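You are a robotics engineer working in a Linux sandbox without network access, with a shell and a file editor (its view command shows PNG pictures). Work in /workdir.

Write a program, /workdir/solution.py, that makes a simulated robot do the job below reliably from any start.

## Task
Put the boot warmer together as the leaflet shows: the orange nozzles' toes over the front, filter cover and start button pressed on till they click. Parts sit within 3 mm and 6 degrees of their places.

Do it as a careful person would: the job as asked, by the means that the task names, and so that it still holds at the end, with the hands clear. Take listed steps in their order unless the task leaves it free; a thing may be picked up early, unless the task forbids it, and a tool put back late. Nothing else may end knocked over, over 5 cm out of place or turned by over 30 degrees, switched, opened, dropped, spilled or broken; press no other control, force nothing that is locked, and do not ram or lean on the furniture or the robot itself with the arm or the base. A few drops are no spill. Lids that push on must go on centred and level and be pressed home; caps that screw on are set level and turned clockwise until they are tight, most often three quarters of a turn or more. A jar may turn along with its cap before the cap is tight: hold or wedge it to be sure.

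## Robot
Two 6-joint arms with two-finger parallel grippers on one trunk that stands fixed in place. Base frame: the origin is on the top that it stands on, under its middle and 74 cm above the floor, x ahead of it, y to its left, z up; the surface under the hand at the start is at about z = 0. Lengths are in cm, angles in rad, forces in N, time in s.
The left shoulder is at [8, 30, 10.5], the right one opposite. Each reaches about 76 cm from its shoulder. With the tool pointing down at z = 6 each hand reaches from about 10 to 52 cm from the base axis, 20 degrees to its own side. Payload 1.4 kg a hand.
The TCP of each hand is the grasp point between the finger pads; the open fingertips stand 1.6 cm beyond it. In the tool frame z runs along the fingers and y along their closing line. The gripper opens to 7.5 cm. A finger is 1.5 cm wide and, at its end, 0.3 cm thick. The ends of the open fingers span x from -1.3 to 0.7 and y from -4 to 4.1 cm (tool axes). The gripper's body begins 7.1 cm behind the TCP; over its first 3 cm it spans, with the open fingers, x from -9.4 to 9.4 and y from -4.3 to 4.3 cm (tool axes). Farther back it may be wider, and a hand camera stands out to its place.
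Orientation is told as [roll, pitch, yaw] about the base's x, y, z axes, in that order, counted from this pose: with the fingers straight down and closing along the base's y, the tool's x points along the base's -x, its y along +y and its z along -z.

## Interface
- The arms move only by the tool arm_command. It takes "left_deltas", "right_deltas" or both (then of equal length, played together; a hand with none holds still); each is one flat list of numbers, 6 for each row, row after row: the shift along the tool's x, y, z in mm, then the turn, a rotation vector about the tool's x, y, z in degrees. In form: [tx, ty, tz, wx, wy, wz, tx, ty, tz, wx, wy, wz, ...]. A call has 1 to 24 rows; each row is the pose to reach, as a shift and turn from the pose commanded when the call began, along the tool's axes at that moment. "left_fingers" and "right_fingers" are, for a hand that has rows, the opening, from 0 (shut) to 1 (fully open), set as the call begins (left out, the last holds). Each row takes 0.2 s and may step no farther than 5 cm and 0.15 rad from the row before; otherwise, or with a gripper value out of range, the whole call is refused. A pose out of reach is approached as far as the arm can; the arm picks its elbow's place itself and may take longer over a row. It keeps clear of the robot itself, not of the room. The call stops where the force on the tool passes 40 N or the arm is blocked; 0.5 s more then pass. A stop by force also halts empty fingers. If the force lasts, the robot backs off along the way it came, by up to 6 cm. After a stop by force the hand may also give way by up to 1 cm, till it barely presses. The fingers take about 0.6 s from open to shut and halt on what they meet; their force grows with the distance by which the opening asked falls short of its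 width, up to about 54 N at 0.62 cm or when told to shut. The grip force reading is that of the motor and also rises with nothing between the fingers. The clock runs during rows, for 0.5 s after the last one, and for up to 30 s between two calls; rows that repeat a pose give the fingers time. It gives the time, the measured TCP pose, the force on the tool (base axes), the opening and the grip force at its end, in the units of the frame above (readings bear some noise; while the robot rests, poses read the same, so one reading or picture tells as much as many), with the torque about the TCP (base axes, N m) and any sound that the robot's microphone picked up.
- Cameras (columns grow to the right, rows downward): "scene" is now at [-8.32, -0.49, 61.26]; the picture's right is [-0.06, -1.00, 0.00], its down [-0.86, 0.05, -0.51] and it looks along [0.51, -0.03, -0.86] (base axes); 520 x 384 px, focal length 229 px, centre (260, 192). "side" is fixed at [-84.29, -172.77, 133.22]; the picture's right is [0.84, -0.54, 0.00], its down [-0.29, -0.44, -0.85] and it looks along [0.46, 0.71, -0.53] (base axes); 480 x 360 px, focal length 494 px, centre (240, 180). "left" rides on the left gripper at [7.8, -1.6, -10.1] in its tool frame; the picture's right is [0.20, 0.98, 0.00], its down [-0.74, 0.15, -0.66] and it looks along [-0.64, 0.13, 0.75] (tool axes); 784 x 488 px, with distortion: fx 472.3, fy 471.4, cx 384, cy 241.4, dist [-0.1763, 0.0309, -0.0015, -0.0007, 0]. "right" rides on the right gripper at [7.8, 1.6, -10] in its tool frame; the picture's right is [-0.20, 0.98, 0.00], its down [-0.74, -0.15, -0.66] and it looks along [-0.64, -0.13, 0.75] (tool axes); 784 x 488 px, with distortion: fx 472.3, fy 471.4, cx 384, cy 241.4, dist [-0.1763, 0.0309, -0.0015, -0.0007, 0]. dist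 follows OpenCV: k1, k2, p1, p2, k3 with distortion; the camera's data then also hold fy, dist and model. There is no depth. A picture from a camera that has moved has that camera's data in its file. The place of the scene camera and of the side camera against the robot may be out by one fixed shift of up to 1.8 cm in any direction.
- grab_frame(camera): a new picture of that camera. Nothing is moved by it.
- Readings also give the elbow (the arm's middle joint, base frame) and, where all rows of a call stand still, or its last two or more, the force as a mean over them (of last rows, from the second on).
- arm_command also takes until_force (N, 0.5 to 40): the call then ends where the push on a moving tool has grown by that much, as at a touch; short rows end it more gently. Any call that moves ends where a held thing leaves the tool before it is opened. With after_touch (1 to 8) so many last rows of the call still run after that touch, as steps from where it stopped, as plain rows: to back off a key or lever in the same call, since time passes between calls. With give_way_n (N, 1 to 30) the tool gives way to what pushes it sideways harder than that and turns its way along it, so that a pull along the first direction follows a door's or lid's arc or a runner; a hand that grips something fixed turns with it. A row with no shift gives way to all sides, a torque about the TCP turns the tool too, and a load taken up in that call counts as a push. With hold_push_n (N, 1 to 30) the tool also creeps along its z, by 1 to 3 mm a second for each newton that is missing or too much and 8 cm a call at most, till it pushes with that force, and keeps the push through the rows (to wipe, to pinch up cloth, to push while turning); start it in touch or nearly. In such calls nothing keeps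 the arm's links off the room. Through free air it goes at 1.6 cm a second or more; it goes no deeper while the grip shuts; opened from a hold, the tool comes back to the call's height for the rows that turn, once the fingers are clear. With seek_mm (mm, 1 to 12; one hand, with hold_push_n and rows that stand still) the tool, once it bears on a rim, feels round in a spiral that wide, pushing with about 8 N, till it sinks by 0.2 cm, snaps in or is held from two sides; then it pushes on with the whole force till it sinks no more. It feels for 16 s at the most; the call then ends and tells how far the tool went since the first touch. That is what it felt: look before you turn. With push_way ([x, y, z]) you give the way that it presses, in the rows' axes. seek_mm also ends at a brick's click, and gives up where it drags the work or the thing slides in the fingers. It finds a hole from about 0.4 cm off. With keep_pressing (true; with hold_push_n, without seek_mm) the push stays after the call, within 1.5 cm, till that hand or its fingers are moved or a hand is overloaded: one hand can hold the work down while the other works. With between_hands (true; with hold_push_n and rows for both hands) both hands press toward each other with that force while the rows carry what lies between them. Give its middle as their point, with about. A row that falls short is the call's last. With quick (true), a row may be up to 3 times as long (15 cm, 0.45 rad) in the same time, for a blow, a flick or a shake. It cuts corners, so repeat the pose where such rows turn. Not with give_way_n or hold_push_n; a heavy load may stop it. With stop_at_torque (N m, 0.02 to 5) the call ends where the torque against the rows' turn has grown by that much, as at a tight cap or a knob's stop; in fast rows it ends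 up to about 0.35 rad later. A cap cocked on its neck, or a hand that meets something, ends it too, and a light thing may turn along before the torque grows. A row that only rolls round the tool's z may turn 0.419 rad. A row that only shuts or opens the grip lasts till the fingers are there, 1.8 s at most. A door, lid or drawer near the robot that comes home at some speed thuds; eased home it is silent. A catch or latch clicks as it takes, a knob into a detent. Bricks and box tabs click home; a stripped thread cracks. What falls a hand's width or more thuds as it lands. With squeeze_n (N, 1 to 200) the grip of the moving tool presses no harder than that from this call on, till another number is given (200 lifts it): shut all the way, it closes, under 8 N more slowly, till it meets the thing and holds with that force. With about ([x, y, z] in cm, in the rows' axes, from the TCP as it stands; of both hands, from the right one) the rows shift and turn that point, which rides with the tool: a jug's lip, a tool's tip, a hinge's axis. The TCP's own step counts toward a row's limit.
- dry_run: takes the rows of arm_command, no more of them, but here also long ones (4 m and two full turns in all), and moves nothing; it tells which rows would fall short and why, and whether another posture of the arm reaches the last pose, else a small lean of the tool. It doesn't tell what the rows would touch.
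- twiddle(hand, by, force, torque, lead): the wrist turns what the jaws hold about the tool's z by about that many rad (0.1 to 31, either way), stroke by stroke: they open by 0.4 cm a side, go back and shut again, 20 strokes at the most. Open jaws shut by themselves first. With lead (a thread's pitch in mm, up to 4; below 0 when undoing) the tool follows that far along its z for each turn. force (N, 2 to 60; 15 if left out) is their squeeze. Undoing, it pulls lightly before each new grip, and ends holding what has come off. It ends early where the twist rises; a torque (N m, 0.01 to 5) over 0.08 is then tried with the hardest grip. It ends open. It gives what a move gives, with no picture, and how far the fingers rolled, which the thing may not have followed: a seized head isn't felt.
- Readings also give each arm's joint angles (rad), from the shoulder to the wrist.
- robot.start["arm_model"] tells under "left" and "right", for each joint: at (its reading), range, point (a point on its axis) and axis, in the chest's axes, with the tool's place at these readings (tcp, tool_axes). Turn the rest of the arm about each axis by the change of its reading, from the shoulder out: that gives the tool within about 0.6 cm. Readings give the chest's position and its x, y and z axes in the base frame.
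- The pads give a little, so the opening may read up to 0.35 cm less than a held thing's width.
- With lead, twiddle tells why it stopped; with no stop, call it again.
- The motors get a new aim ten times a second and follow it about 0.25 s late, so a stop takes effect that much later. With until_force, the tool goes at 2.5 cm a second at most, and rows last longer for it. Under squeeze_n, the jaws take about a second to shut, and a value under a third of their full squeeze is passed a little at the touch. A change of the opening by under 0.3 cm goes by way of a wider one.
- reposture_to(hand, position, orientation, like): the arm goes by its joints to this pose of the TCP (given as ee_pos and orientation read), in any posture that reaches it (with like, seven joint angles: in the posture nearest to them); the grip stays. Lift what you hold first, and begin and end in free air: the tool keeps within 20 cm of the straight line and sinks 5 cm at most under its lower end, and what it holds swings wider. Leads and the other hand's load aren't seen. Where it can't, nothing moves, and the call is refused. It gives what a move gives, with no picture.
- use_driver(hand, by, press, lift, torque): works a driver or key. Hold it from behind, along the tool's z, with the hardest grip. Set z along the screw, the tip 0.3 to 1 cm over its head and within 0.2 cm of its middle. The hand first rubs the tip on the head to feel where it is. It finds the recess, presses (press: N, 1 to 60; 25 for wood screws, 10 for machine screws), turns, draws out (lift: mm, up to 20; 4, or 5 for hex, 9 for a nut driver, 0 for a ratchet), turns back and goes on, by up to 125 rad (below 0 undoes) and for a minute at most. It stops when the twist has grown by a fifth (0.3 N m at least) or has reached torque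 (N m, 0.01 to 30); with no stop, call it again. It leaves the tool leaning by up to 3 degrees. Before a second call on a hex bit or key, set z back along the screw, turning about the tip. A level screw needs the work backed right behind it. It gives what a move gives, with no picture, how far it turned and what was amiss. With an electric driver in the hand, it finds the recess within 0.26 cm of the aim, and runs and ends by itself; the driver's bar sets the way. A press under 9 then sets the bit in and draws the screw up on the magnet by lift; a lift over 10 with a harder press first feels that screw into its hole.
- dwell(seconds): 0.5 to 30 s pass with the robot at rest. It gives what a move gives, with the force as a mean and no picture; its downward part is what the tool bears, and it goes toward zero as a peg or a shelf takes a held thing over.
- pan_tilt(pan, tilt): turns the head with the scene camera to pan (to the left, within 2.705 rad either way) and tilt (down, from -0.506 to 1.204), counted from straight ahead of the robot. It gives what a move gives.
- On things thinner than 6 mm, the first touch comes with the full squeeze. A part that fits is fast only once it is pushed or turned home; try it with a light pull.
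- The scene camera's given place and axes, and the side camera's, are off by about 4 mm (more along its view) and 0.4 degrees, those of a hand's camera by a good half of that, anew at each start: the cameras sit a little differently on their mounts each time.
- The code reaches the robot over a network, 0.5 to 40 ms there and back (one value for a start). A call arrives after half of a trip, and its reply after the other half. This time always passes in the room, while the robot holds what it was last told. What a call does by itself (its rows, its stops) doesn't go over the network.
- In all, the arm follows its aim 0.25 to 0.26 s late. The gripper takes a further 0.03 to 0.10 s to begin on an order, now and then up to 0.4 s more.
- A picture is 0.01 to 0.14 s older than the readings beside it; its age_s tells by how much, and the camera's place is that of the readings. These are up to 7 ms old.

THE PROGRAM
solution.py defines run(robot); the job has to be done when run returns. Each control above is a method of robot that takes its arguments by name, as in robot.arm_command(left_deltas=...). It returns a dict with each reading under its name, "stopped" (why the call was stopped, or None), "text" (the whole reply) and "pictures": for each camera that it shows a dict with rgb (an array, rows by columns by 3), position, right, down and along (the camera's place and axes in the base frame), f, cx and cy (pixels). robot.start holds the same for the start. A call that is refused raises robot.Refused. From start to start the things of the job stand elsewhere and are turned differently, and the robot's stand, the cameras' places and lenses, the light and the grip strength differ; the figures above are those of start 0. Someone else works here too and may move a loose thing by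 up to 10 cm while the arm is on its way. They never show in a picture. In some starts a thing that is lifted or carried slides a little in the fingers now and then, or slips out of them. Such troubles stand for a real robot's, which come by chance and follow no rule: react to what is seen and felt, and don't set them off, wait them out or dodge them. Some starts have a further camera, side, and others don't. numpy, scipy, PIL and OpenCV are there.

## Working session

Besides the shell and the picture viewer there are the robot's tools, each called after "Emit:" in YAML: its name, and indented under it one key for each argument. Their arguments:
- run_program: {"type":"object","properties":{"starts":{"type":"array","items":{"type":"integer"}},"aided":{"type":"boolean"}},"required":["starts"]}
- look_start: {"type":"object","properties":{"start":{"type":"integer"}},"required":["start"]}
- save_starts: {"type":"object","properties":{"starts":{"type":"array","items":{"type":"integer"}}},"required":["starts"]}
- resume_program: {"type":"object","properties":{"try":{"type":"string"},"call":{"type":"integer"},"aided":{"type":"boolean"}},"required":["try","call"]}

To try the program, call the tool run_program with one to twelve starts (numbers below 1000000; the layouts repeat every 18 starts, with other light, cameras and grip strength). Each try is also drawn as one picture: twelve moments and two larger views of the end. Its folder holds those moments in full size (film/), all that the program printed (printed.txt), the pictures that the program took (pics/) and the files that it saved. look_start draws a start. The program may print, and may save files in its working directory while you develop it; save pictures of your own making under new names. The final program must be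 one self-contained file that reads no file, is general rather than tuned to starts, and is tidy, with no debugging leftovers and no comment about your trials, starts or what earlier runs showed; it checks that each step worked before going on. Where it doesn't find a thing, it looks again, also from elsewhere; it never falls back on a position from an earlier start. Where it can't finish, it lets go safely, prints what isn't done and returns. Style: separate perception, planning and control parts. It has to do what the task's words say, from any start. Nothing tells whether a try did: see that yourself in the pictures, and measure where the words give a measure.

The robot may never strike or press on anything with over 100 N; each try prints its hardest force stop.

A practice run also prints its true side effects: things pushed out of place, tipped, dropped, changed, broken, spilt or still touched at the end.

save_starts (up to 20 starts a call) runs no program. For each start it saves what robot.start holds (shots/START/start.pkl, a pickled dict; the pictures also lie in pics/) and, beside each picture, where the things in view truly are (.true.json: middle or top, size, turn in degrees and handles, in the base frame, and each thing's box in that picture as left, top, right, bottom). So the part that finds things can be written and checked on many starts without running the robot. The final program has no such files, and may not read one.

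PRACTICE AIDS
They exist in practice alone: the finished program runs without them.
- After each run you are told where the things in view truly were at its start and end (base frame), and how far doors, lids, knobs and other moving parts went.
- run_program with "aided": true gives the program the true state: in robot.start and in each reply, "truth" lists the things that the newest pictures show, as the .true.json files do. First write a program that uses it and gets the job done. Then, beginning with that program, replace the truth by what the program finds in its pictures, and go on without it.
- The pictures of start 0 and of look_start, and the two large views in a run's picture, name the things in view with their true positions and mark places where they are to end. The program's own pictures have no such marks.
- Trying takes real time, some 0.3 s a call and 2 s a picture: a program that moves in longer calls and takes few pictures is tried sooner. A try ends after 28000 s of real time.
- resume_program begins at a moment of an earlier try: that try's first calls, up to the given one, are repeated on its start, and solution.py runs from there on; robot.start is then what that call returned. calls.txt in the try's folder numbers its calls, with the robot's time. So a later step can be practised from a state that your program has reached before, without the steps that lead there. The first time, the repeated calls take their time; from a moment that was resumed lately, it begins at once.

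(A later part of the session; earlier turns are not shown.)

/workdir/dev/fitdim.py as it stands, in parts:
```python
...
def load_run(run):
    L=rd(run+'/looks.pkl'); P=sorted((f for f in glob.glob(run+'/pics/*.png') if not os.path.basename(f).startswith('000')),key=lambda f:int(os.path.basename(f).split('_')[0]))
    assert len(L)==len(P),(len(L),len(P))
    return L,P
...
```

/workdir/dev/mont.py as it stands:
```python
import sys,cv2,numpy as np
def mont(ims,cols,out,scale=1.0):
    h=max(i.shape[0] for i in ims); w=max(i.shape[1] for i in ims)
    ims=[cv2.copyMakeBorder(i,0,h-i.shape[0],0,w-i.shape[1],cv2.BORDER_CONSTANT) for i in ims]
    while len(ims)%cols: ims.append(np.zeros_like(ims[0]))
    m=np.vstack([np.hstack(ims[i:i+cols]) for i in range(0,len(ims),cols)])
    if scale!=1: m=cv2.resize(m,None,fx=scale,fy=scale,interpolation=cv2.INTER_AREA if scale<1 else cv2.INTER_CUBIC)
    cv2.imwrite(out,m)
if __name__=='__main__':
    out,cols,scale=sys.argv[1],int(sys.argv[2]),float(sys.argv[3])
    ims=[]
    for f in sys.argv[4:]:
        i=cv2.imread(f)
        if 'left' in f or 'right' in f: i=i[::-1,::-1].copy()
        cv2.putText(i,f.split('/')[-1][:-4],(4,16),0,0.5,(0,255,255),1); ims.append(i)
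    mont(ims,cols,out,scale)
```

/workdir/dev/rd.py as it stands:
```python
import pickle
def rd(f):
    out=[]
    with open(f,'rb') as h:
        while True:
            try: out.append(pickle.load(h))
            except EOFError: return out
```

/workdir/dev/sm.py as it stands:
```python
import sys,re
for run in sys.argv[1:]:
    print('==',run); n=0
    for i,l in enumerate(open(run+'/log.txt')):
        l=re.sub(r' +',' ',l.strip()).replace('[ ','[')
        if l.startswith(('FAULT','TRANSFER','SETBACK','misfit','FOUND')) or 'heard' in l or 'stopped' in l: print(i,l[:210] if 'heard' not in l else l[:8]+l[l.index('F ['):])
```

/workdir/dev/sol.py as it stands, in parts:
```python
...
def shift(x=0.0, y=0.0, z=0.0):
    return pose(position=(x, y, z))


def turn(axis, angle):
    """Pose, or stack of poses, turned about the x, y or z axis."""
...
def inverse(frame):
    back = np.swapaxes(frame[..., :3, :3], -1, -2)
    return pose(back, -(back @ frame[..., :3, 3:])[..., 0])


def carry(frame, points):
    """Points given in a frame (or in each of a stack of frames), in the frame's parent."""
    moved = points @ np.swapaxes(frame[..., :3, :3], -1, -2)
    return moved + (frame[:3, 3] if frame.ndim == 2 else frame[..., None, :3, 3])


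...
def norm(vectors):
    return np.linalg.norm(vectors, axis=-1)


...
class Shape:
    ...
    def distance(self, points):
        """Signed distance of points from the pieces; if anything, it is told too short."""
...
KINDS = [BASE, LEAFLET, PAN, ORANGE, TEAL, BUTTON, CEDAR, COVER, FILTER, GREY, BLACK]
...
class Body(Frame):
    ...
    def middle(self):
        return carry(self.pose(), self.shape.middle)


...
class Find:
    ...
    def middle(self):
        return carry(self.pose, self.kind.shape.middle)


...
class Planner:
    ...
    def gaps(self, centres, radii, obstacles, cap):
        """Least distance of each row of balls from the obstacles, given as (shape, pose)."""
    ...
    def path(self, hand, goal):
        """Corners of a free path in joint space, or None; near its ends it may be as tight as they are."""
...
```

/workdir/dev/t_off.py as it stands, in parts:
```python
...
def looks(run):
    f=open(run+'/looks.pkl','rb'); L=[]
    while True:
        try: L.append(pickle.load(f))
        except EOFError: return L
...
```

```bash
cd /workdir; sed -n 26,80p runs/026_start171/log.txt | sed -E 's/ +/ /g; s/\[ /[/g; s/ (grey|black|teal|butto|air|cedar|cover):[0-9./*?]+//g' | cut -c1-230; ls runs/026_start171/ov | wc -l
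```

```text
FOUND cedar[6. -6.6 1.5]t0 MISSING []
#24 65 r n21 [33.13 -43.68 39.37] lag [0. -0.11 -0.37] [0.1 0.6 0.3] F [0 1 -2] o7.5 g0 
TRANSFER drip pan left at [34.2 11.9 -0. ] -> slot [38.7 -9.7 5. ] lean 0 tilt 30 wide 7.5 cost 0.5 real 115s
#25 70 l n17 [30.34 11.77 7.94] lag [-0.14 -0.19 0.52] [-0.5 -0.6 0.1] F [0 0 0] o7.5 g0 {'fingers': 1.0} 
#26 LOOK 8 left pan:0.99/0.6 base:0.85/0.2 orang:0.91/1.0 | err base[0.02 0.04 -0.14]t0/0.0
#27 72 l n5 [32.44 11.95 3.68] lag [-0.09 -0.13 0.19] [-0.1 -0.3 0.1] F [0 0 0] o7.5 g0 
#28 LOOK 9 left pan:0.93/0.6* base:0.61/0.1 orang:0.78/0.7 | err base[0.01 0.03 -0.14]t0/0.0 pan[-7.19 -0.01 -0.03]t0/0.2
#29 75 l n4 [33.42 10.12 3.1 ] lag [0.67 -0.19 1.49] [-1.7 -2.2 -0. ] F [-2 6 7] o7.46 g0 
#30 76 l n3 [33.11 10.46 2.42] lag [1.12 0.05 2.09] [-1.6 -3.4 0.8] F [-3 7 9] o7.45 g0 
#31 77 l n3 [33.25 10.69 2.53] lag [0.14 0.24 0.11] [0.3 -0.4 0.4] F [1 0 -1] o7.5 g0 
SETBACK the left arm has met something
CHECKPOINT 31
#32 80 l n9 [31.52 10.51 7.66] lag [-0.02 0.09 -0.32] [0.2 0.4 0. ] F [1 0 -1] o7.5 g0 
#33 83 l n16 [34.19 42.96 38.22] lag [0.06 0.12 0. ] [-0.3 0.4 0.1] F [1 -1 -2] o7.5 g0 
#34 LOOK 10 scene base:0.89/1.0 pan:0.83/1.0* orang:0.80/1.0 orang:0.90/1.0 | err base[0.02 -0. -0.14]t0/0.0
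IMPASSE there is no way to take the drip pan to its place
CHECKPOINT 34
#35 LOOK 11 scene base:0.89/1.0 pan:0.83/1.0? orang:0.78/1.0 orang:0.91/1.0 | err base[0.02 -0.01 -0.14]t0/0.0 LOST:pan
FOUND pan[40.2 8.9 0.8]t180 MISSING []
#36 102 l n15 [29.73 13.97 13.8 ] lag [0.32 0.08 0.31] [-0.7 -0.5 0.2] F [-1 2 -2] o7.5 g0 {'fingers': 1.0} 
#37 LOOK 12 left base:0.88/0.6 pan:0.65/0.8* orang:0.84/0.3 | err base[0.02 -0.01 -0.14]t0/0.0 pan[-1.81 0.64 0.48]t0/174.6
#38 107 l n15 [34.08 43.13 37.7 ] lag [-0.07 -0.02 -0.36] [-0.4 0.5 0.2] F [1 3 3] o7.5 g0 
TRANSFER orange nozzle left at [31.2 21.5 -0. ] -> table [23.6 42.6 0. ] lean 0 tilt 10 wide 4.9 cost 3.9 real 276s
#39 140 l n14 [30.17 20.97 12.09] lag [0.4 0.15 0.32] [-0.5 -0.6 -0. ] F [0 1 1] o4.9 g0 {'fingers': 0.66} 
#40 LOOK 13 left base:0.73/0.0 [ALIAS pan 0.47/0.6>0.46/0.4] pan:0.47/0.6 orang:0.91/0.8 | err base[0.09 0.02 -0.15]t0/0.0 pan[-1.7 0.65 0.47]t0/174.6
#41 143 l n5 [30.06 20.88 7.81] lag [-0.03 0. 0.25] [-0.6 -0.1 -0.2] F [0 1 1] o4.9 g0 
#42 LOOK 14 left pan:0.67/0.5* orang:0.90/1.0 | err base[0.07 0.02 -0.15]t0/0.0
#43 145 l n4 [30.98 21.24 5.38] lag [0.1 -0.05 0.19] [-0.2 -0.2 0.1] F [0 -1 1] o4.9 g0 
#44 147 l n3 [30.91 21.31 5.24] lag [0.03 0.03 0.04] [-0.2 0. 0. ] F [-1 0 0] o3.54 g33 {'n': 40, 'fingers': 0.0} 
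#45 149 l n4 [30.72 21.26 8.42] lag [-0.17 0.01 -0.28] [0. 0.3 -0.1] F [2 0 1] o3.54 g33 
#46 LOOK 15 left pan:0.67/0.5 orang:0.90/0.7 | err base[0.07 0.02 -0.15]t0/0.0 orang[-0.02 -0.09 -0.02]t0/1.7
#47 152 l n10 [23.15 42.43 8.8 ] lag [-0.18 0.02 0.11] [-0.1 0.6 -0.1] F [1 1 0] o3.54 g33 
#48 LOOK 16 left orang:0.92/0.7 | err base[0.06 0.02 -0.15]t0/0.0 orang[-0.21 -0.08 -0.02]t1/0.7
#49 154 l n6 [23.25 42.41 6.17] lag [-0.14 -0.09 0.11] [0. 0.2 -0.1] F [2 1 1] o3.54 g32 
#50 156 l n3 [23.25 42.5 5.49] lag [-0.14 -0.02 0.13] [-0.1 -0. -0. ] F [0 0 0] o3.54 g32 
#51 157 l n2 [23.28 42.46 5.25] lag [-0.11 0. 0.36] [-0.1 -0.3 -0.1] F [0 0 4] o3.54 g33 
#52 158 l n3 [23.27 42.43 5.15] lag [-0.12 -0.03 0.26] [-0.2 0.1 -0.2] F [0 0 2] o4.83 g0 {'fingers': 0.64} 
#53 160 l n7 [22.27 41.79 11.09] lag [0.01 -0.04 -0.18] [-0.4 0.3 -0.1] F [1 1 -1] o4.83 g0 
#54 LOOK 17 left orang:0.87/1.0 | err base[0.05 0.04 -0.15]t0/0.0
CHECKPOINT 54
#55 163 l n12 [33.76 43.61 37.84] lag [-0.17 0.1 -0.14] [-0.2 0.3 0. ] F [0 1 0] o4.83 g0 
#56 LOOK 18 scene base:0.89/1.0 pan:0.75/1.0 orang:0.90/1.0 orang:0.92/1.0 | err base[0.05 0.03 -0.15]t0/0.0
IMPASSE there is no way to take the drip pan to its place
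CHECKPOINT 56
#57 LOOK 19 scene base:0.89/1.0 pan:0.75/1.0? orang:0.91/1.0 orang:0.91/1.0 | err base[0.05 0.03 -0.15]t0/0.0 LOST:pan
FOUND MISSING ['drip pan']
#58 201 l n15 [24.68 16.55 17.92] lag [-0.02 0.14 0.08] [-0.2 -0. 0.1] F [-3 3 -5] o7.5 g0 {'fingers': 1.0} 
#59 LOOK 20 left base:0.86/0.7 pan:0.52/0.9? | err base[0.04 0.03 -0.15]t0/0.0 LOST:pan
FOUND MISSING ['drip pan']
#60 233 l n6 [24.91 7.53 16.89] lag [-0.21 -0.14 0. ] [-0.3 0.1 -0.1] F [0 1 -1] o7.5 g0 {'fingers': 1.0} 
#61 LOOK 21 left base:0.87/0.6 pan:0.76/0.8*? | err base[0.03 0.03 -0.15]t0/0.0
FOUND pan[40.7 9. 0.2]t178 MISSING []
#62 238 l n16 [33.99 43.47 37.94] lag [0.06 -0.06 -0.05] [-0.2 0. -0.2] F [2 2 6] o7.5 g0 
IMPASSE there is no way to take the drip pan to its place
22
```

```bash
cd /workdir; sed -n '/^class Grip/,$p' src/20_models.py; python3 dev/mont.py v/a.png 3 0.45 runs/026_start171/ov/008.jpg runs/026_start171/ov/009.jpg runs/026_start171/ov/010.jpg
```

```text
class Grip:
    """Way to hold a thing, in its frame: the pads close across the azimuth, on one of the anchors."""
    azimuth: float
    width: float
    anchors: list
    depth: float = 0.0  # how far beyond the TCP the anchor lies
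    spares: list = field(default_factory=list)  # further anchors, for a thing that lies astray


@dataclass(eq=False)
class Kind:
    """A kind of thing.

    symmetry: turns about z that leave it the same (0 for any turn).
    colour: its red/green and blue/green log ratios and its brightness, against the table.
    falls: the directions in its frame that can point down once it has fallen over.
    """
    name: str
    shape: Shape
    count: int
    symmetry: int
    colour: tuple
    grips: list = field(default_factory=list)
    falls: list = field(default_factory=list)
    reversible: bool = False  # the same upside down
    pitch: float = 0.0        # of features that repeat along its x

    def turns(self, step=15 * DEG):
        """The poses, relative to its own, in which it looks the same."""
        count = self.symmetry or round(2 * np.pi / step)
        return turn("z", np.arange(count) * 2 * np.pi / count)

    def equivalents(self):
        """Its turns, and those upside down if it is reversible."""
        flips = [np.eye(4)] + [shift(z=self.shape.high[2]) @ turn("x", np.pi)] * self.reversible
        return np.concatenate([flip @ self.turns() for flip in flips])

    def rests(self, propped=False):
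        """The poses in which it can lie with its middle over the origin, upright first; propped, it may also lean."""
        corners = np.vstack([piece.corners for piece in self.shape.pieces])
        leans = [(np.sin(lean * DEG), 0, -np.cos(lean * DEG)) for lean in (30, 60, 120) if propped]
        rests = [shift(*-self.shape.middle[:2])]
        for down in unit(np.array(self.falls + leans, float).reshape(-1, 3)):
            axis = np.cross(down, -UP) if down[2] < 0.999 else np.array([1.0, 0.0, 0.0])
            lying = from_twist(np.r_[0, 0, 0, unit(axis) * np.arccos(-down[2])])
            rests.append(shift(*-carry(lying, self.shape.middle)[:2], -carry(lying, corners)[:, 2].min()) @ lying)
        return rests


def round_grip(radius, heights, depth=0.0, spares=()):
    return [Grip(0.0, 2 * radius, [(0, 0, z) for z in heights], depth, [(0, 0, z) for z in spares])]


def plug_shape(radius, height):
    return Shape([turned_piece([(radius, 0), (radius, height)], sharp=True)], gap=0.2)


SIDE, FLANK = (1, 0, 0), (0, 1, 0)
BASE = Kind("base", base_shape(), 1, 1, (-0.04, 0.06, -0.71), pitch=PITCH)
LEAFLET = Kind("leaflet", leaflet_shape(), 1, 1, (0.03, -0.05, -0.05))
PAN = Kind("drip pan", pan_shape(), 1, 2, (-0.27, 0.40, -0.58),
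           [Grip(0.0, 5.6, [(x, 0, 0.95) for x in (0, 1.5, -1.5, 3, -3)], 1.0, [(x, 0, 1.3) for x in np.linspace(-6, 6, 13)])],
           [UP, FLANK], pitch=PITCH)
CEDAR = Kind("cedar cartridge", plug_shape(1.195, 3.07), 1, 0, (0.31, -0.28, -0.72),
             round_grip(1.2, (2.45, 1.6), 1.0), [SIDE], reversible=True)
FILTER = Kind("air filter", plug_shape(1.59, 3.03), 1, 0, (0.0, 0.0, 0.2),
              round_grip(1.6, (2.45, 1.6), 1.0), [SIDE], reversible=True)
BUTTON = Kind("start button", button_shape(), 1, 0, (0.97, -0.07, -0.88), round_grip(1.4, (0.95,), 1.0), [SIDE, UP])
COVER = Kind("filter cover", cover_shape(), 1, 2, (-0.03, 0.04, -0.25),
             [Grip(0.0, 5.28, [(0, 0, 2.3)], 0.0, [(x, 0, 3.2) for x in (-3, 0, 3)])], [UP, FLANK, SIDE])
GREY = Kind("grey tube", tube_shape(GREY_LENGTH), 4, 0, (-0.03, 0.02, -0.68),
            round_grip(BARREL, (6.3, 4.5), spares=(2.0, 3.2, 7.5)), [SIDE, UP])
BLACK = Kind("black tube", tube_shape(BLACK_LENGTH), 2, 0, (0.0, -0.01, -1.44),
             round_grip(BARREL, (3.5,), spares=(1.5, 4.6)), [SIDE, UP])
TEAL = Kind("teal nozzle", teal_shape(), 2, 0, (-0.61, 0.05, -0.92),
            round_grip(BARREL, (2.2,), spares=(1.1,)), [SIDE, (0.98, 0, 0.21)])
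ORANGE = Kind("orange nozzle", orange_shape(), 2, 1, (0.5, -0.5, -0.48),
              [Grip(side * np.pi / 2, 3.52, [(0, -0.3, 4.9)], 0.5) for side in (1, -1)]
              + [Grip(azimuth, 6.47, [(0, -1.27, 4.9)], 0.3) for azimuth in (0, np.pi)],
              [(1, -0.05, 0), (-1, -0.05, 0), FLANK, (0, 0.08, 1), (0, -0.25, 0.97), (0, -0.86, -0.51)])
KINDS = [BASE, LEAFLET, PAN, ORANGE, TEAL, BUTTON, CEDAR, COVER, FILTER, GREY, BLACK]


@dataclass(eq=False)
class Slot:
    """Place of a part, with its seat in the base's frame."""
    kind: Kind
    seat: np.ndarray
    depth: float          # how far the part sinks once it has met its counterpart
    below: "Slot" = None
    drop: float = 0.4     # how far above its seat it is let go
    hurdle: float = 0.0   # how far something that it has to clear stands above its counterpart
    fiddly: bool = False  # it takes a second camera to line the part up
    clicks: bool = False
    part: "Body" = None

    @property
    def done(self):
        return self.part is not None and (self.part.latched or not self.clicks)


def leaflet_steps():
    """The leaflet's steps after the first, each with the slots that it fills in any order."""
    def on_top(kind, below):
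        return Slot(kind, below.seat @ shift(z=below.kind.shape.high[2] - NECK), NECK, below, fiddly=kind is ORANGE)

    def in_well(kind, well):
        return Slot(kind, shift(*well, DECK), BLOCK_TOP - DECK, fiddly=True)

    pan = Slot(PAN, shift(0, SPIGOTS[0][1], DECK), SPIGOT_TOP - DECK, drop=0.0)
    tubes = [Slot(GREY, shift(x, y, DECK + PAN_FLOOR), SPIGOT_TOP - DECK - PAN_FLOOR, pan) for x, y in SPIGOTS]
    risers = [on_top(BLACK, tube) for tube in (tubes[0], tubes[3])]
    return [[pan],
            [in_well(CEDAR, CEDAR_WELL), in_well(FILTER, FILTER_WELL)],
            [Slot(BUTTON, shift(*PEG, DECK), PEG_TOP - DECK, drop=0.2, fiddly=True, clicks=True),
             Slot(COVER, shift(*BLOCK, DECK), BLOCK_TOP - DECK, drop=0.3, hurdle=1.4, fiddly=True, clicks=True)],
            tubes,
            [on_top(TEAL, tube) for tube in tubes[1:3]],
            risers,
            [on_top(ORANGE, riser) for riser in risers]]


def balls_along(start, end, radius):
    """Rows of (x, y, z, radius) that cover a rod."""
    count = int(np.ceil(norm(np.subtract(end, start)) / (0.8 * radius))) + 1
    return np.c_[np.linspace(start, end, count), np.full(count, radius)]


PLATE = Shape([Piece(box((-3.6, 3.4), (-10, 10), (0, 0.2)))], gap=0.6)  # under each arm's column
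FINGERS = {side: finger_shape(side) for side in (1, -1)}
FINGER_BRACE = np.vstack([np.linspace((-3.0, y, -1.2), (-8.6, y, -4.9), 8) for y in (0.2, 1.3)])  # room to leave behind a finger
FINGER_SKINS = {side: np.vstack([thin_out(shape.points[shape.piece_of < 2], 0.8), FINGER_BRACE * [1, side, 1]])
                for side, shape in FINGERS.items()}
FINGER_TIP = np.array([(x, 0.0, 1.52) for x in (-0.61, 0.62)])
FULL_OPENING = 7.5
SHOULDER_BALLS = np.vstack([balls_along((0, y, 0), (0, y, 5.5), 3.5) for y in (-1.4, 1.4)])
LINK_BALLS = [
    np.vstack([SHOULDER_BALLS, balls_along((0, 0, 9), (0, 0, 19), 4.0), balls_along((0, 0, 20), (0, 0, 26.4), 5.6)]),
    balls_along((-6, 0, 2), (0, 0, 25.2), 4.4),
    balls_along((-4.5, 0, 5.5), (1, 0, 4), 4.2),
    np.vstack([balls_along((-4.4, 0, -17), (-4.4, 0, -10.2), 3.5)]
              + [balls_along((x, -3.4, -8.6), (x, 3.4, -8.6), 1.8) for x in (-8.0, -5.4, -2.8, -0.2)]
              + [balls_along((1, 0, -10.5), (6, 0, -11), 1.7)])]
CAMERA_RADIUS = 2.3
POLE_BALLS = np.vstack([[(0, 0, 0, 7.0)], balls_along((0, 0, 5), (-2, 0, 12), 4.2),
                        balls_along((-2, 0, 12), (-15, 0, 45), 2.8), balls_along((-15, 0, 45), (-15, 0, 62), 2.8)])
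```

View /workdir/v/a.png

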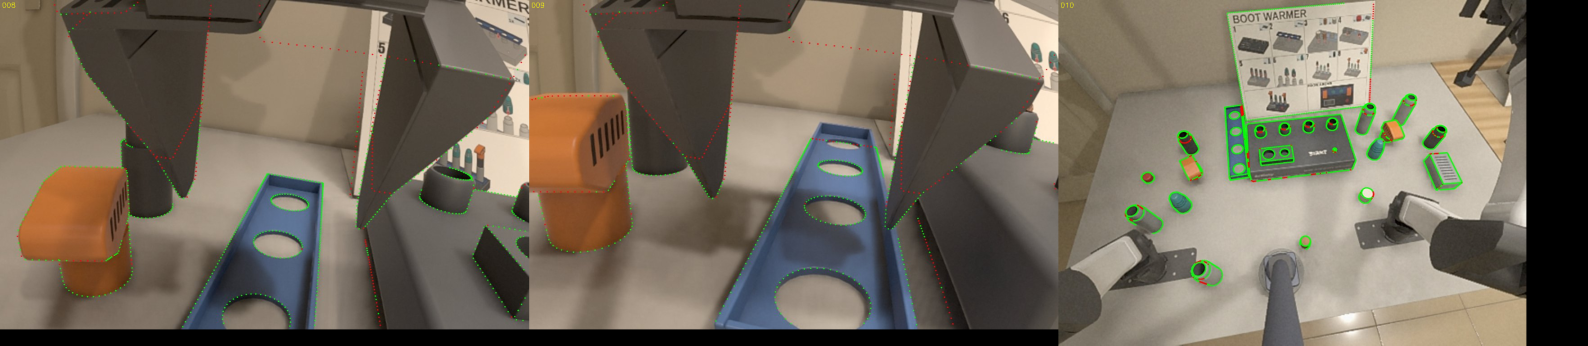

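```bash
cd /workdir/dev; cat > t_moves.py <<'E'
from fitdim import *
K={k.name:k for k in KINDS}
def placed(t):
    k=K[dbg.NAME[t['name']]]; R=turn('z',np.radians(t['yaw'])); c=np.array(t['centre']); m=carry(R,k.shape.middle)
    return k,shift(c[0]-m[0],c[1]-m[1],0)@R
for run in sorted(glob.glob('/workdir/runs/0*_start*')):
    if not os.path.exists(run+'/looks.pkl') or run[-12:-9] in('019','020','021','022','023'): continue
    L=rd(run+'/looks.pkl'); prev=None; allT={}
    for l in L:
        T=l.get('truth')
        if not T: continue
        T=[t for t in T if t['name'] in dbg.NAME]
        if l['cam']=='scene': S=T
        if prev:
            for t in T:
                same=[p for p in prev if p['name']==t['name']]; now=[p for p in T if p['name']==t['name']]
                if min([norm(np.subtract(p['centre'],t['centre'])) for p in same+[p for p in S0 if p['name']==t['name']]]+[99])<1: continue
                c=[p for p in same if abs(p['centre'][2]-t['centre'][2])<0.11 and norm(np.subtract(p['centre'],t['centre']))<10.5 and min(norm(np.subtract(p['centre'],o['centre'])) for o in now)>1]
                k,Pp=placed(t)
                if c and abs(t['centre'][2]-k.shape.middle[2])<0.25:
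                    p=c[0]; gaps=[]
                    for o in S0:
                        if norm(np.subtract(o['centre'],p['centre']))<0.5 or o['centre'][2]>5.3: continue
                        ko,Po=placed(o); gaps.append((round(float(ko.shape.distance(carry(inverse(Po)@Pp,k.shape.skin)).min()),1),ko.name))
                    print(run[-12:],l['n'],k.name,np.round(p['centre'][:2],0),'d',np.round(np.subtract(t['centre'],p['centre'])[:2],1),round(float(norm(np.subtract(t['centre'],p['centre']))),1),'yaw',(t['yaw']-p['yaw']+180)%360-180,sorted(gaps)[:1])
        prev=T; S0=S
E
python3 t_moves.py
```

```text
015_start100 134 orange nozzle [28. 46.] d [4.  5.8] 7.0 yaw -12.0 [(22.9, 'base')]
015_start116 94 black tube [20. 38.] d [7.8 4.9] 9.2 yaw -1.0 [(4.0, 'orange nozzle')]
018_start127 8 drip pan [41. 39.] d [-4.4 -2.1] 4.9 yaw -1.0 [(0.9, 'orange nozzle')]
018_start135 14 teal nozzle [ 30. -32.] d [-9.1  3.4] 9.7 yaw 0.0 [(2.4, 'air filter')]
018_start135 16 teal nozzle [ 20. -29.] d [1.2 2.1] 2.4 yaw -3.0 [(2.3, 'base')]
018_start142 99 black tube [ 12. -47.] d [ 7.9 -1.7] 8.1 yaw 1.0 [(4.9, 'orange nozzle')]
024_start146 155 orange nozzle [36.  0.] d [-4.2 -7.6] 8.7 yaw 1.0 [(2.1, 'base')]
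024_start160 7 base [ 39. -23.] d [-5.5 -2.7] 6.1 yaw 1.0 [(1.4, 'teal nozzle')]
025_start162 169 orange nozzle [ 36. -36.] d [-4.9 -2.5] 5.5 yaw 4.0 [(14.9, 'base')]
025_start163 39 filter cover [ 44. -22.] d [-0.4  6. ] 6.0 yaw -5.0 [(3.0, 'teal nozzle')]
025_start164 146 orange nozzle [38.  0.] d [1.4 0.3] 1.4 yaw 2.0 [(9.8, 'base')]
025_start165 156 orange nozzle [ 36. -38.] d [-4.1  3. ] 5.1 yaw 1.0 [(22.0, 'base')]
025_start167 16 cedar cartridge [ 57. -55.] d [ 3.5 -6.4] 7.3 yaw 2.0 [(18.3, 'orange nozzle')]
025_start168 16 air filter [ 33. -16.] d [-5.8 -0.7] 5.8 yaw 0.0 [(3.7, 'base')]
026_start171 9 drip pan [34. 12.] d [ 6.2 -1.6] 6.4 yaw 0.0 [(2.2, 'base')]
026_start171 10 drip pan [40. 10.] d [ 1.1 -1.2] 1.6 yaw 3.0 [(-0.1, 'drip pan')]
026_start177 20 cedar cartridge [ 11. -42.] d [2.2 5.7] 6.1 yaw 6.0 [(5.1, 'grey tube')]
026_start177 21 cedar cartridge [ 13. -37.] d [1.1 2.7] 2.9 yaw 2.0 [(3.4, 'grey tube')]
026_start179 109 black tube [57. 26.] d [ 3.6 -5.4] 6.5 yaw 4.0 [(30.6, 'base')]
```

```bash
cd /workdir; python3 dev/sm.py runs/026_start172 | grep -n -A6 "start button" | head -20 | cut -c1-200; grep -n "TRANSFER start" -A42 runs/026_start172/log.txt | sed -E 's/ +/ /g; s/\[ /[/g; s/ (grey|black|teal|orang|air|cedar|cover|pan):[0-9./*?]+//g' | cut -c1-200
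```

```text
12:141 TRANSFER start button left at [16.5 48.9 -0. ] -> slot [41.9 13.6 5.2] lean 0 tilt 20 wide 5.0 cost 0.1 real 430s
13:163 misfit start button 0.07 0.09 0.6
14-175 #159 311F [2 0 1] o0.0 g16 {'heard': 'snap'}
15-180 TRANSFER grey tube left at [11.9 -8.1 -0. ] -> slot [38.5 22.3 5.8] lean 0 tilt 20 wide 6.2 cost 0.0 real 530s
16-198 misfit grey tube 0.11 0.26 0.4
17-205 TRANSFER grey tube left at [7.6 48.4 -0. ] -> slot [32.3 18.6 5.8] lean 0 tilt 20 wide 6.2 cost 0.0 real 600s
18-222 misfit grey tube 0.06 0.27 0.4
19-229 TRANSFER grey tube left at [45.6 62.3 -0. ] -> slot [26.1 15. 5.8] lean 0 tilt 30 wide 6.2 cost 0.1 real 659s
142:TRANSFER start button left at [16.5 48.9 -0. ] -> slot [41.9 13.6 5.2] lean 0 tilt 20 wide 5.0 cost 0.1 real 430s
143-#128 259 l n15 [16.84 46.39 8.37] lag [0.32 0.03 0.38] [0.3 -0.4 -0.1] F [1 0 1] o4.99 g0 {'fingers': 0.67} 
144-#129 LOOK 49 left butto:0.96/1.0 | err base[-0.07 0.01 -0.14]t0/0.1
145-#130 261 l n5 [16. 47.65 4.06] lag [-0.06 -0.04 0.17] [0.2 0.4 0.3] F [1 -1 1] o4.99 g0 
146-#131 LOOK 50 left butto:0.93/1.0 | err base[-0.05 0.01 -0.14]t0/0.1
147-#132 262 l n3 [16.46 48.59 1.86] lag [-0.05 0.01 0.09] [0.2 0.3 0.3] F [0 0 2] o4.99 g0 
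148-#133 263 l n2 [16.55 48.51 1.84] lag [-0.05 0.03 0.05] [-0.1 0.3 0.3] F [-1 0 1] o4.99 g0 
149-#134 265 l n3 [16.57 48.44 1.74] lag [-0.03 -0.04 -0.06] [0.1 0.1 0.2] F [0 0 -1] o2.67 g32 {'n': 40, 'fingers': 0.0} 
150-#135 266 l n4 [16.46 48.34 5.02] lag [-0.14 -0.13 -0.28] [-0.2 0.4 0.2] F [0 0 -2] o2.67 g32 
151-#136 LOOK 51 left butto:0.95/0.5 | err base[-0.05 0.01 -0.14]t0/0.1 butto[-0.14 -0.01 0.06]t0/0.8
152-#137 272 l n20 [41.47 13.74 10.18] lag [-0.14 0. 0.06] [0. 0.2 0.2] F [-7 4 -3] o2.67 g33 
153-#138 280 r n21 [41.77 -4.39 17.21] lag [-0.12 -0.14 0.12] [-0.3 0.1 -0.1] F [-4 -2 -2] o7.51 g0 {'fingers': 1.0} 
154-#139 LOOK 52 left base:0.91/0.2 butto:0.99/0.5 | err base[-0.04 0. -0.14]t0/0.1 butto[-0.02 0.08 -0.08]t1/0.6
155-#140 LOOK 53 right base:0.86/0.4 butto:1.00/0.4 | err base[-0.06 0.02 -0.14]t0/0.1 butto[-0.08 0.12 -0.05]t1/1.1
156-#141 282 l n2 [41.62 13.72 8.92] lag [-0.13 -0.1 -0.13] [0.2 0.7 0. ] F [1 -1 0] o2.67 g33 
157-#142 283 l n2 [41.64 13.83 8.06] lag [-0.1 -0.1 -0.15] [0.1 0.5 -0.1] F [2 -1 0] o2.67 g32 
158-#143 LOOK 54 left base:0.92/0.1 butto:0.99/0.5 | err base[-0.07 0.05 -0.14]t0/0.1 butto[-0.03 0.19 -0.01]t1/0.6
159-#144 LOOK 55 right base:0.85/0.3 butto:0.94/0.3 | err base[-0.07 0.04 -0.14]t0/0.1 butto[-0. 0.19 -0.03]t1/0.9
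160-#145 286 l n5 [41.64 13.78 7.45] lag [-0.03 -0.14 0.42] [-0.3 -0.3 -0.1] F [0 1 1] o2.67 g32 
161-#146 287 l n3 [41.64 13.87 6.79] lag [0.03 -0.15 0.35] [-0.3 -0.5 -0.2] F [-1 1 1] o2.67 g33 
162-#147 LOOK 56 left base:0.92/0.1 butto:0.92/0.5 | err base[-0.06 0.04 -0.14]t0/0.1 butto[0.07 0.18 -0.06]t1/0.4
163-#148 LOOK 57 right base:0.87/0.3 butto:0.96/0.3 | err base[-0.07 0.04 -0.14]t0/0.1 butto[0.03 0.2 -0.04]t1/0.6
164- misfit start button 0.07 0.09 0.6
165-#149 289 l n3 [41.62 13.87 6.66] lag [0.02 -0.14 0.21] [-0.2 -0.1 -0.2] F [-1 1 0] o4.06 g0 {'fingers': 0.55} 
166-#150 291 l n7 [39.58 14.59 12.16] lag [0.02 0.02 -0.43] [0.1 0.6 -0.2] F [1 0 -1] o4.06 g0 
167-#151 LOOK 58 left base:0.92/0.2 butto:0.98/1.0 | err base[-0.07 -0. -0.14]t0/0.1
168-CHECKPOINT 151
169-#152 295 l n15 [33.6 44.04 38.96] lag [0.3 0.19 -0.14] [-0.2 0.4 0.2] F [0 2 -2] o4.06 g0 
170-#153 300 r n22 [32.19 -43.56 40.96] lag [-0.13 -0.06 -0.05] [-0.5 0.4 0. ] F [1 1 0] o7.51 g0 
171-#154 LOOK 59 scene base:0.91/0.6 butto:0.73/1.0 | err base[-0.05 0.02 -0.14]t0/0.1
172-#155 305 l n15 [42.27 13.53 11.93] lag [-0.05 -0.06 -0.03] [-0.2 -0.3 -0. ] F [1 0 1] o7.48 g0 {'fingers': 1.0} 
173-#156 LOOK 60 left base:0.92/0.1 butto:0.97/1.0 | err base[-0.04 0.01 -0.14]t0/0.1
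174-#157 308 l n3 [42.35 13.55 11.86] lag [-0. -0.09 -0.09] [0. 0.1 0.2] F [0 0 0] o0.0 g16 {'n': 40, 'fingers': 0.0} 
175-#158 310 l n4 [42.26 13.57 9.15] lag [-0.07 -0.08 -0.2 ] [0.3 0.6 0.4] F [3 0 -1] o0.0 g16 
176-#159 311 l n4 [42.38 13.62 8.17] lag [-0.02 -0.03 -0.19] [0.3 0.4 0.4] F [2 0 1] o0.0 g16 {'heard': 'snap'}
177-#160 312 l n4 [42.35 13.63 11.69] lag [-0.04 -0.01 -0.18] [0.3 0.1 0.4] F [-2 1 -2] o0.0 g16 
178-CHECKPOINT 160
179-#161 316 l n15 [33.22 44.03 38.98] lag [-0.08 0.18 -0.11] [-0.1 0.2 0.4] F [1 -1 2] o0.0 g16 
180-#162 LOOK 61 scene base:0.94/0.6 butto:0.71/1.0 | err base[-0. 0.05 -0.14]t0/0.1
181-TRANSFER grey tube left at [11.9 -8.1 -0. ] -> slot [38.5 22.3 5.8] lean 0 tilt 20 wide 6.2 cost 0.0 real 530s
182-#163 327 l n24 [11.45 -6.06 12.58] lag [0.19 -0.1 0.18] [-0.4 -0.2 0.2] F [2 -3 3] o6.18 g0 {'fingers': 0.83} 
183-#164 LOOK 62 left base:0.88/0.0 | err base[0.01 0.07 -0.14]t0/0.1
184-#165 330 l n5 [11.53 -7.31 8.66] lag [0.04 -0.15 0.13] [-0.3 -0.1 0.3] F [-1 1 -1] o6.18 g0 
```

```bash
cd /workdir/dev; cat > t_x.py <<'E'
from rd import rd
import glob,numpy as np
for run in sorted(glob.glob('/workdir/runs/02[456]_start*')):
    M=rd(run+'/moves.pkl'); L=rd(run+'/looks.pkl')
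    ev=[(m['call'],'snap' if m['r'].get('heard') else None) for m in M if m['r'].get('heard')]
    out=[]
    for name in('start button','filter cover'):
        zs=[(l['call'],t['centre'][2],t['tilt']) for l in L for t in l['truth'] or [] if t['name']==name and 5.5<t['centre'][2]<7.3]
        seq=[z for i,z in enumerate(zs) if i==0 or z[1:]!=zs[i-1][1:]]
        out.append(seq[-3:])
    print(run[-8:],[(m['call'],m['r']['heard'],m['r'][m['h']+'_opening']) for m in M if m['r'].get('heard')],*out)
print([t for t in L[-1]['truth'] if t['name']=='start button'])
E
python3 t_x.py
```

```text
start146 [(169, 'snap', 0.0), (208, 'snap', 0.0)] [(193, 6.0, 3), (197, 6.0, 0), (212, 5.9, 0)] [(155, 7.1, 0), (159, 7.0, 0), (172, 6.9, 0)]
start158 [(143, 'snap', 0.0), (182, 'snap', 0.0)] [(168, 6.2, 1), (172, 6.0, 0), (186, 5.9, 0)] [(130, 7.2, 0), (134, 7.0, 0), (147, 6.9, 0)]
start160 [(134, 'snap', 2.66), (174, 'snap', 0.0)] [(135, 5.9, 1), (139, 5.9, 0)] [(162, 7.1, 0), (166, 7.0, 0), (177, 6.9, 0)]
start161 [(158, 'snap', 0.0), (205, 'snap', 0.0)] [(190, 6.1, 2), (194, 6.0, 0), (209, 5.9, 0)] [(145, 7.0, 0), (161, 6.9, 0)]
start162 [(161, 'snap', 0.0), (202, 'snap', 0.0)] [(187, 6.0, 1), (191, 6.0, 0), (206, 5.9, 0)] [(147, 7.2, 0), (151, 7.0, 0), (165, 6.9, 0)]
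start163 [(157, 'snap', 0.0), (181, 'snap', 2.7)] [(182, 5.9, 1), (186, 5.9, 0)] [(149, 7.0, 0), (160, 6.9, 0)]
start164 [(132, 'snap', 0.0), (169, 'snap', 0.0)] [(155, 6.4, 2), (159, 6.0, 0), (173, 5.9, 0)] [(124, 7.0, 0), (135, 6.9, 0)]
start165 [(151, 'snap', 0.0), (187, 'snap', 0.0)] [(173, 6.3, 1), (177, 6.0, 0), (191, 5.9, 0)] [(143, 7.0, 0), (154, 6.9, 0)]
start166 [(190, 'snap', 0.0), (280, 'snap', 0.0)] [(266, 6.0, 2), (270, 6.0, 0), (284, 5.9, 0)] [(177, 7.0, 0), (193, 6.9, 0)]
start167 [(223, 'snap', 0.0), (260, 'snap', 0.0)] [(245, 6.0, 0), (264, 5.9, 0)] [(210, 7.1, 0), (214, 7.0, 0), (226, 6.9, 0)]
start168 [(155, 'snap', 0.0), (194, 'snap', 0.0)] [(179, 6.3, 3), (183, 6.0, 0), (198, 5.9, 0)] [(141, 7.1, 0), (145, 7.0, 0), (159, 6.9, 0)]
start169 [(132, 'snap', 0.06), (168, 'snap', 0.0)] [(154, 6.2, 0), (158, 6.0, 0), (172, 5.9, 0)] [(119, 7.2, 0), (123, 7.0, 0), (136, 6.9, 0)]
start170 [(155, 'snap', 0.01), (192, 'snap', 0.0)] [(178, 6.0, 1), (182, 6.0, 0), (196, 5.9, 0)] [(146, 7.0, 0), (158, 6.9, 0)]
start171 [] [] []
start172 [(119, 'snap', 5.22), (159, 'snap', 0.0)] [(143, 7.2, 1), (147, 6.0, 1), (151, 6.0, 0)] [(120, 6.9, 0)]
start173 [(142, 'snap', 0.0), (180, 'snap', 0.0)] [(165, 6.0, 1), (169, 6.0, 0), (184, 5.9, 0)] [(130, 7.2, 1), (134, 7.0, 0), (145, 6.9, 0)]
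start174 [(133, 'snap', 0.0), (171, 'snap', 0.0)] [(156, 6.4, 2), (160, 6.0, 0), (175, 5.9, 0)] [(120, 7.0, 0), (136, 6.9, 0)]
start175 [(134, 'snap', 0.0), (239, 'snap', 0.0)] [(224, 6.0, 1), (228, 6.0, 0), (243, 5.9, 0)] [(126, 7.0, 0), (137, 6.9, 0)]
start176 [(134, 'snap', 0.0), (169, 'snap', 0.0)] [(155, 6.1, 1), (159, 6.0, 0), (173, 5.9, 0)] [(126, 7.0, 0), (137, 6.9, 0)]
start177 [(163, 'snap', 0.0), (185, 'snap', 2.64)] [(186, 5.9, 1), (190, 5.9, 0)] [(154, 7.0, 0), (167, 6.9, 0)]
start178 [(137, 'snap', 0.0), (175, 'snap', 0.0)] [(123, 6.0, 1), (127, 6.0, 0), (141, 5.9, 0)] [(163, 7.0, 1), (167, 7.0, 0), (178, 6.9, 0)]
start179 [(127, 'snap', 0.0), (148, 'snap', 2.66)] [(149, 5.9, 1), (153, 5.9, 0)] [(119, 7.0, 0), (130, 6.9, 0)]
[{'name': 'start button', 'centre': [19.8, -9.8, 5.9], 'size': [2.8, 2.8, 1.7], 'yaw': -132.0, 'tilt': 0, 'foot_top_z': [5.0, 6.7]}]
```

```bash
cd /workdir/dev; cat > t_x.py <<'E'
from rd import rd
import glob,numpy as np
for run in ['/workdir/runs/026_start172','/workdir/runs/026_start173']:
    M=rd(run+'/moves.pkl'); L=rd(run+'/looks.pkl')
    zs=[(l['call'],t['centre'][2],t['foot_top_z']) for l in L for t in l['truth'] or [] if t['name']=='start button' and 5.5<t['centre'][2]<7.3]
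    print([z for i,z in enumerate(zs) if i==0 or z[1:]!=zs[i-1][1:]], zs[-1])
    for m in M:
        if m['r'].get('heard'): print(m['call'],m['r']['text'][:700].replace('\n',' | '))
E
python3 t_x.py; cd ..; for r in runs/026_start17[03456] runs/025_start16[24]; do echo $r; grep -B3 -A1 "heard" $r/log.txt | sed -E 's/ +/ /g; s/\[ /[/g' | grep -v LOOK | tail -5 | cut -c1-120; done; grep -n -i "snap\|latch\|click" runs/026_start172/calls.txt | head
```

```text
[(143, 7.2, [6.4, 8.1]), (147, 6.0, [5.2, 6.9]), (151, 6.0, [5.1, 6.8])] (454, 6.0, [5.1, 6.8])
119 time: 239.4 | left_ee_pos: [18.68, 20.77, 20.33] | left_orientation: [0.003, -0.697, -1.152] | left_wrist_force: [0.1, -0.5, 1.3] | left_torque: [0.01, -0.02, 0.01] | left_opening: 7.48 | left_grip_force: 0.0 | left_joint angles: [0.264, -0.726, 0.0, 2.032, 1.349, 1.052, -0.756] | left_elbow: [-9.0, 34.01, 30.2] | right_ee_pos: [28.58, 4.07, 7.24] | right_orientation: [-0.04, -0.295, 0.618] | right_wrist_force: [3.5, 7.7, 2.8] | right_torque: [-0.43, -0.15, -0.14] | right_opening: 5.22 | right_grip_force: 31.9 | right_joint angles: [1.005, 0.454, 0.0, 1.463, 0.965, 1.717, 0.375] | right_elbow: [13.32, -18.49, 34.21] | right joints allow a turn about the tool's z of: [1.745, -2.443] | chest position: [-0.01, 0.02, 10.5] | chest a
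159 time: 311.0 | left_ee_pos: [42.27, 13.43, 8.63] | left_orientation: [-0.009, -0.162, -0.309] | left_wrist_force: [2.5, -0.5, 0.6] | left_torque: [0.06, 0.01, 0.03] | left_opening: 0.0 | left_grip_force: 16.2 | left_joint angles: [0.421, 0.518, 0.0, 1.309, 1.152, 1.58, 0.11] | left_elbow: [19.81, 23.81, 33.39] | right_ee_pos: [33.77, -43.54, 39.24] | right_orientation: [-0.079, -1.438, -0.372] | right_wrist_force: [0.8, -0.2, -0.3] | right_torque: [0.03, 0.04, -0.01] | right_opening: 7.51 | right_grip_force: 0.1 | right_joint angles: [-0.454, -0.604, 0.0, 1.803, 0.503, 1.567, -0.01] | right_elbow: [-5.69, -24.29, 32.19] | left joints allow a turn about the tool's z of: [2.269, -1.92] | chest position: [-0.01, 0.02, 10.5] | chest 
[(161, 7.1, [6.2, 7.9]), (165, 6.0, [5.1, 6.9]), (169, 6.0, [5.1, 6.8]), (184, 5.9, [5.0, 6.7])] (431, 5.9, [5.0, 6.7])
142 time: 258.2 | left_ee_pos: [30.2, 4.17, 10.61] | left_orientation: [0.0, -0.129, -0.753] | left_wrist_force: [-3.4, 3.9, -2.2] | left_torque: [-0.04, -0.03, 0.02] | left_opening: 0.0 | left_grip_force: 10.4 | left_joint angles: [0.815, 0.365, 0.0, 1.452, 1.196, 1.58, 0.061] | left_elbow: [13.78, 21.69, 35.2] | right_ee_pos: [34.02, -43.37, 39.03] | right_orientation: [-0.054, -1.435, -0.394] | right_wrist_force: [0.5, -0.6, 0.9] | right_torque: [-0.01, 0.07, 0.01] | right_opening: 6.63 | right_grip_force: 0.0 | right_joint angles: [-0.44, -0.6, 0.0, 1.806, 0.501, 1.578, -0.007] | right_elbow: [-5.7, -24.49, 32.3] | left joints allow a turn about the tool's z of: [2.094, -2.094] | chest position: [-0.01, 0.01, 10.51] | chest axes
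180 time: 327.1 | left_ee_pos: [33.79, 43.36, 38.87] | left_orientation: [0.023, -1.436, 0.438] | left_wrist_force: [0.5, -0.3, 1.2] | left_torque: [0.02, 0.03, 0.05] | left_opening: 4.17 | left_grip_force: 0.0 | left_joint angles: [-0.433, -0.611, 0.0, 1.817, 0.499, 1.599, 0.0] | left_elbow: [-5.91, 24.49, 32.11] | right_ee_pos: [29.82, -12.59, 8.37] | right_orientation: [0.014, -0.184, 0.585] | right_wrist_force: [-0.9, -0.3, 11.3] | right_torque: [-0.01, -0.04, -0.02] | right_opening: 0.0 | right_grip_force: 11.3 | right_joint angles: [0.621, 0.094, 0.0, 1.874, 0.988, 1.562, 0.035] | right_elbow: [9.71, -27.41, 36.84] | right joints allow a turn about the tool's z of: [2.094, -2.094] | chest position: [-0.01, 0.01, 10.51] | chest
runs/026_start170
#189 331 l n4 [32.08 14.99 9.44] lag [0.02 0.12 0.35] [-0.2 -0.3 0.3] F [0 0 1] o0.0 g46 
#190 333 l n5 [32.09 14.88 8.44] lag [0.03 0.07 0.62] [-0.3 -0.6 0.1] F [-1 1 2] o0.0 g46 
#191 334 l n3 [32.11 14.92 8.39] lag [0.83 -0.32 1.36] [-1.4 -2.8 0.1] F [1 0 8] o0.0 g46 
#192 335 l n4 [32.07 14.93 8.21] lag [1.38 -0.64 2.24] [-2.2 -4.9 -0.1] F [-2 2 11] o0.0 g46 {'heard': 'snap'}
#193 336 l n3 [32.12 14.94 8.34] lag [0.05 0.01 0.13] [-0.2 -0.2 0. ] F [-2 1 0] o0.0 g46 
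runs/026_start173
#177 324 r n2 [29.77 -12.81 8.99] lag [0.06 -0.04 0.06] [-0.3 -0.1 -0.3] F [0 0 0] o0.0 g11 
#178 325 r n4 [29.81 -12.72 8.53] lag [0.06 -0.03 0.43] [-0.2 -0.3 -0.4] F [1 1 4] o0.0 g11 
#179 326 r n3 [29.79 -12.73 8.5 ] lag [0.56 0.47 1.32] [1.7 -2.2 0.1] F [1 0 8] o0.0 g11 
#180 327 r n3 [29.79 -12.79 8.32] lag [1.04 0.78 2.13] [3.1 -3.9 -0.1] F [-1 0 11] o0.0 g11 {'heard': 'snap'}
#181 328 r n3 [29.78 -12.71 8.45] lag [0. 0.08 0.14] [0. -0.2 -0. ] F [-1 -2 0] o0.0 g12 
runs/026_start174
#168 316 l n2 [30.48 6.72 9.01] lag [0.07 0.14 0.22] [-0.1 -0.2 0.4] F [0 0 2] o0.0 g11 
#169 317 l n4 [30.37 6.73 8.43] lag [0.02 0.18 0.52] [-0.2 -0.2 0.3] F [1 -1 3] o0.0 g11 
#170 318 l n3 [30.44 6.81 8.36] lag [0.19 -0.17 1.43] [-1.5 -1.3 0.2] F [1 -2 8] o0.0 g11 
#171 319 l n4 [30.42 6.82 8.24] lag [0.24 -0.44 2.48] [-2.4 -2.3 0. ] F [0 -1 12] o0.0 g11 {'heard': 'snap'}
#172 321 l n3 [30.46 6.84 8.36] lag [0.04 0.02 0.12] [-0.4 0.1 0.1] F [5 -6 3] o0.0 g11 
runs/026_start175
#236 390 r n2 [26.04 -13.67 9.04] lag [0.04 -0.02 0.13] [0.1 -0.3 -0.3] F [0 0 0] o0.0 g45 
#237 391 r n4 [26.05 -13.67 8.51] lag [-0. 0.03 0.48] [0.3 -0.4 -0. ] F [0 0 4] o0.0 g45 
#238 393 r n4 [26.01 -13.7 8.46] lag [0.7 0.61 1.18] [2.1 -2.3 -0.1] F [0 1 7] o0.0 g45 
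#239 394 r n4 [25.95 -13.66 8.29] lag [1.23 1.18 1.92] [3.5 -4.1 -0. ] F [1 0 13] o0.0 g45 {'heard': 'snap'}
#240 395 r n3 [26.02 -13.65 8.44] lag [0.07 0.01 0.16] [0.1 -0.3 -0. ] F [3 2 2] o0.0 g44 
runs/026_start176
#166 315 l n4 [15.39 0.2 9.43] lag [0.01 -0.05 0.26] [-0.3 -0.2 0.2] F [-4 5 -2] o0.0 g37 
#167 316 l n5 [15.36 0.17 8.47] lag [0.04 -0.05 0.55] [-0.5 -0.3 0.2] F [1 -2 4] o0.0 g37 
#168 318 l n3 [15.4 0.19 8.41] lag [0.11 -0.46 1.31] [-2.2 -0.6 0. ] F [1 0 8] o0.0 g37 
#169 319 l n3 [15.33 0.19 8.25] lag [0.07 -0.86 2.21] [-3.8 -1.2 0. ] F [-1 5 10] o0.0 g37 {'heard': 'snap'}
#170 320 l n3 [15.3 0.13 8.39] lag [-0.03 -0.06 0.15] [-0.2 0.2 -0.1] F [0 3 -1] o0.0 g37 
runs/025_start162
#199 318 r n2 [22.63 -7.21 9. ] lag [0.08 0.04 0.1 ] [-0.1 0.1 -0.3] F [0 1 0] o0.0 g10 
#200 320 r n4 [22.59 -7.31 8.58] lag [0.08 0. 0.53] [-0.1 0.2 -0.4] F [1 3 4] o0.0 g10 
#201 321 r n3 [22.59 -7.35 8.53] lag [0.37 0.7 1.24] [2.4 -1.4 -0. ] F [-2 -1 6] o0.0 g10 
#202 322 r n3 [22.59 -7.34 8.35] lag [0.65 1.3 2.04] [4.3 -2.3 -0.2] F [1 1 12] o0.0 g10 {'heard': 'snap'}
#203 323 r n3 [22.64 -7.3 8.51] lag [0.06 0.04 0.16] [0.3 -0.1 -0.1] F [2 2 2] o0.0 g11 
runs/025_start164
#166 297 r n4 [12.03 -8.31 9.37] lag [-0.07 0.01 0.08] [0. 0. 0.] F [0 1 1] o0.0 g24 
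#167 298 r n5 [12. -8.31 8.58] lag [-0.1 0.06 0.5 ] [0.2 -0. 0.2] F [1 1 4] o0.0 g23 
#168 299 r n3 [11.98 -8.32 8.55] lag [0.15 0.38 0.92] [1.6 -0.8 -0. ] F [0 0 7] o0.0 g24 
#169 300 r n3 [11.97 -8.31 8.42] lag [0.3 0.72 1.51] [2.7 -1.3 0.1] F [1 0 12] o0.0 g24 {'heard': 'snap'}
#170 301 r n2 [12. -8.3 8.5] lag [0.03 0.01 0.08] [0.4 -0. 0. ] F [2 6 4] o0.0 g24 
```

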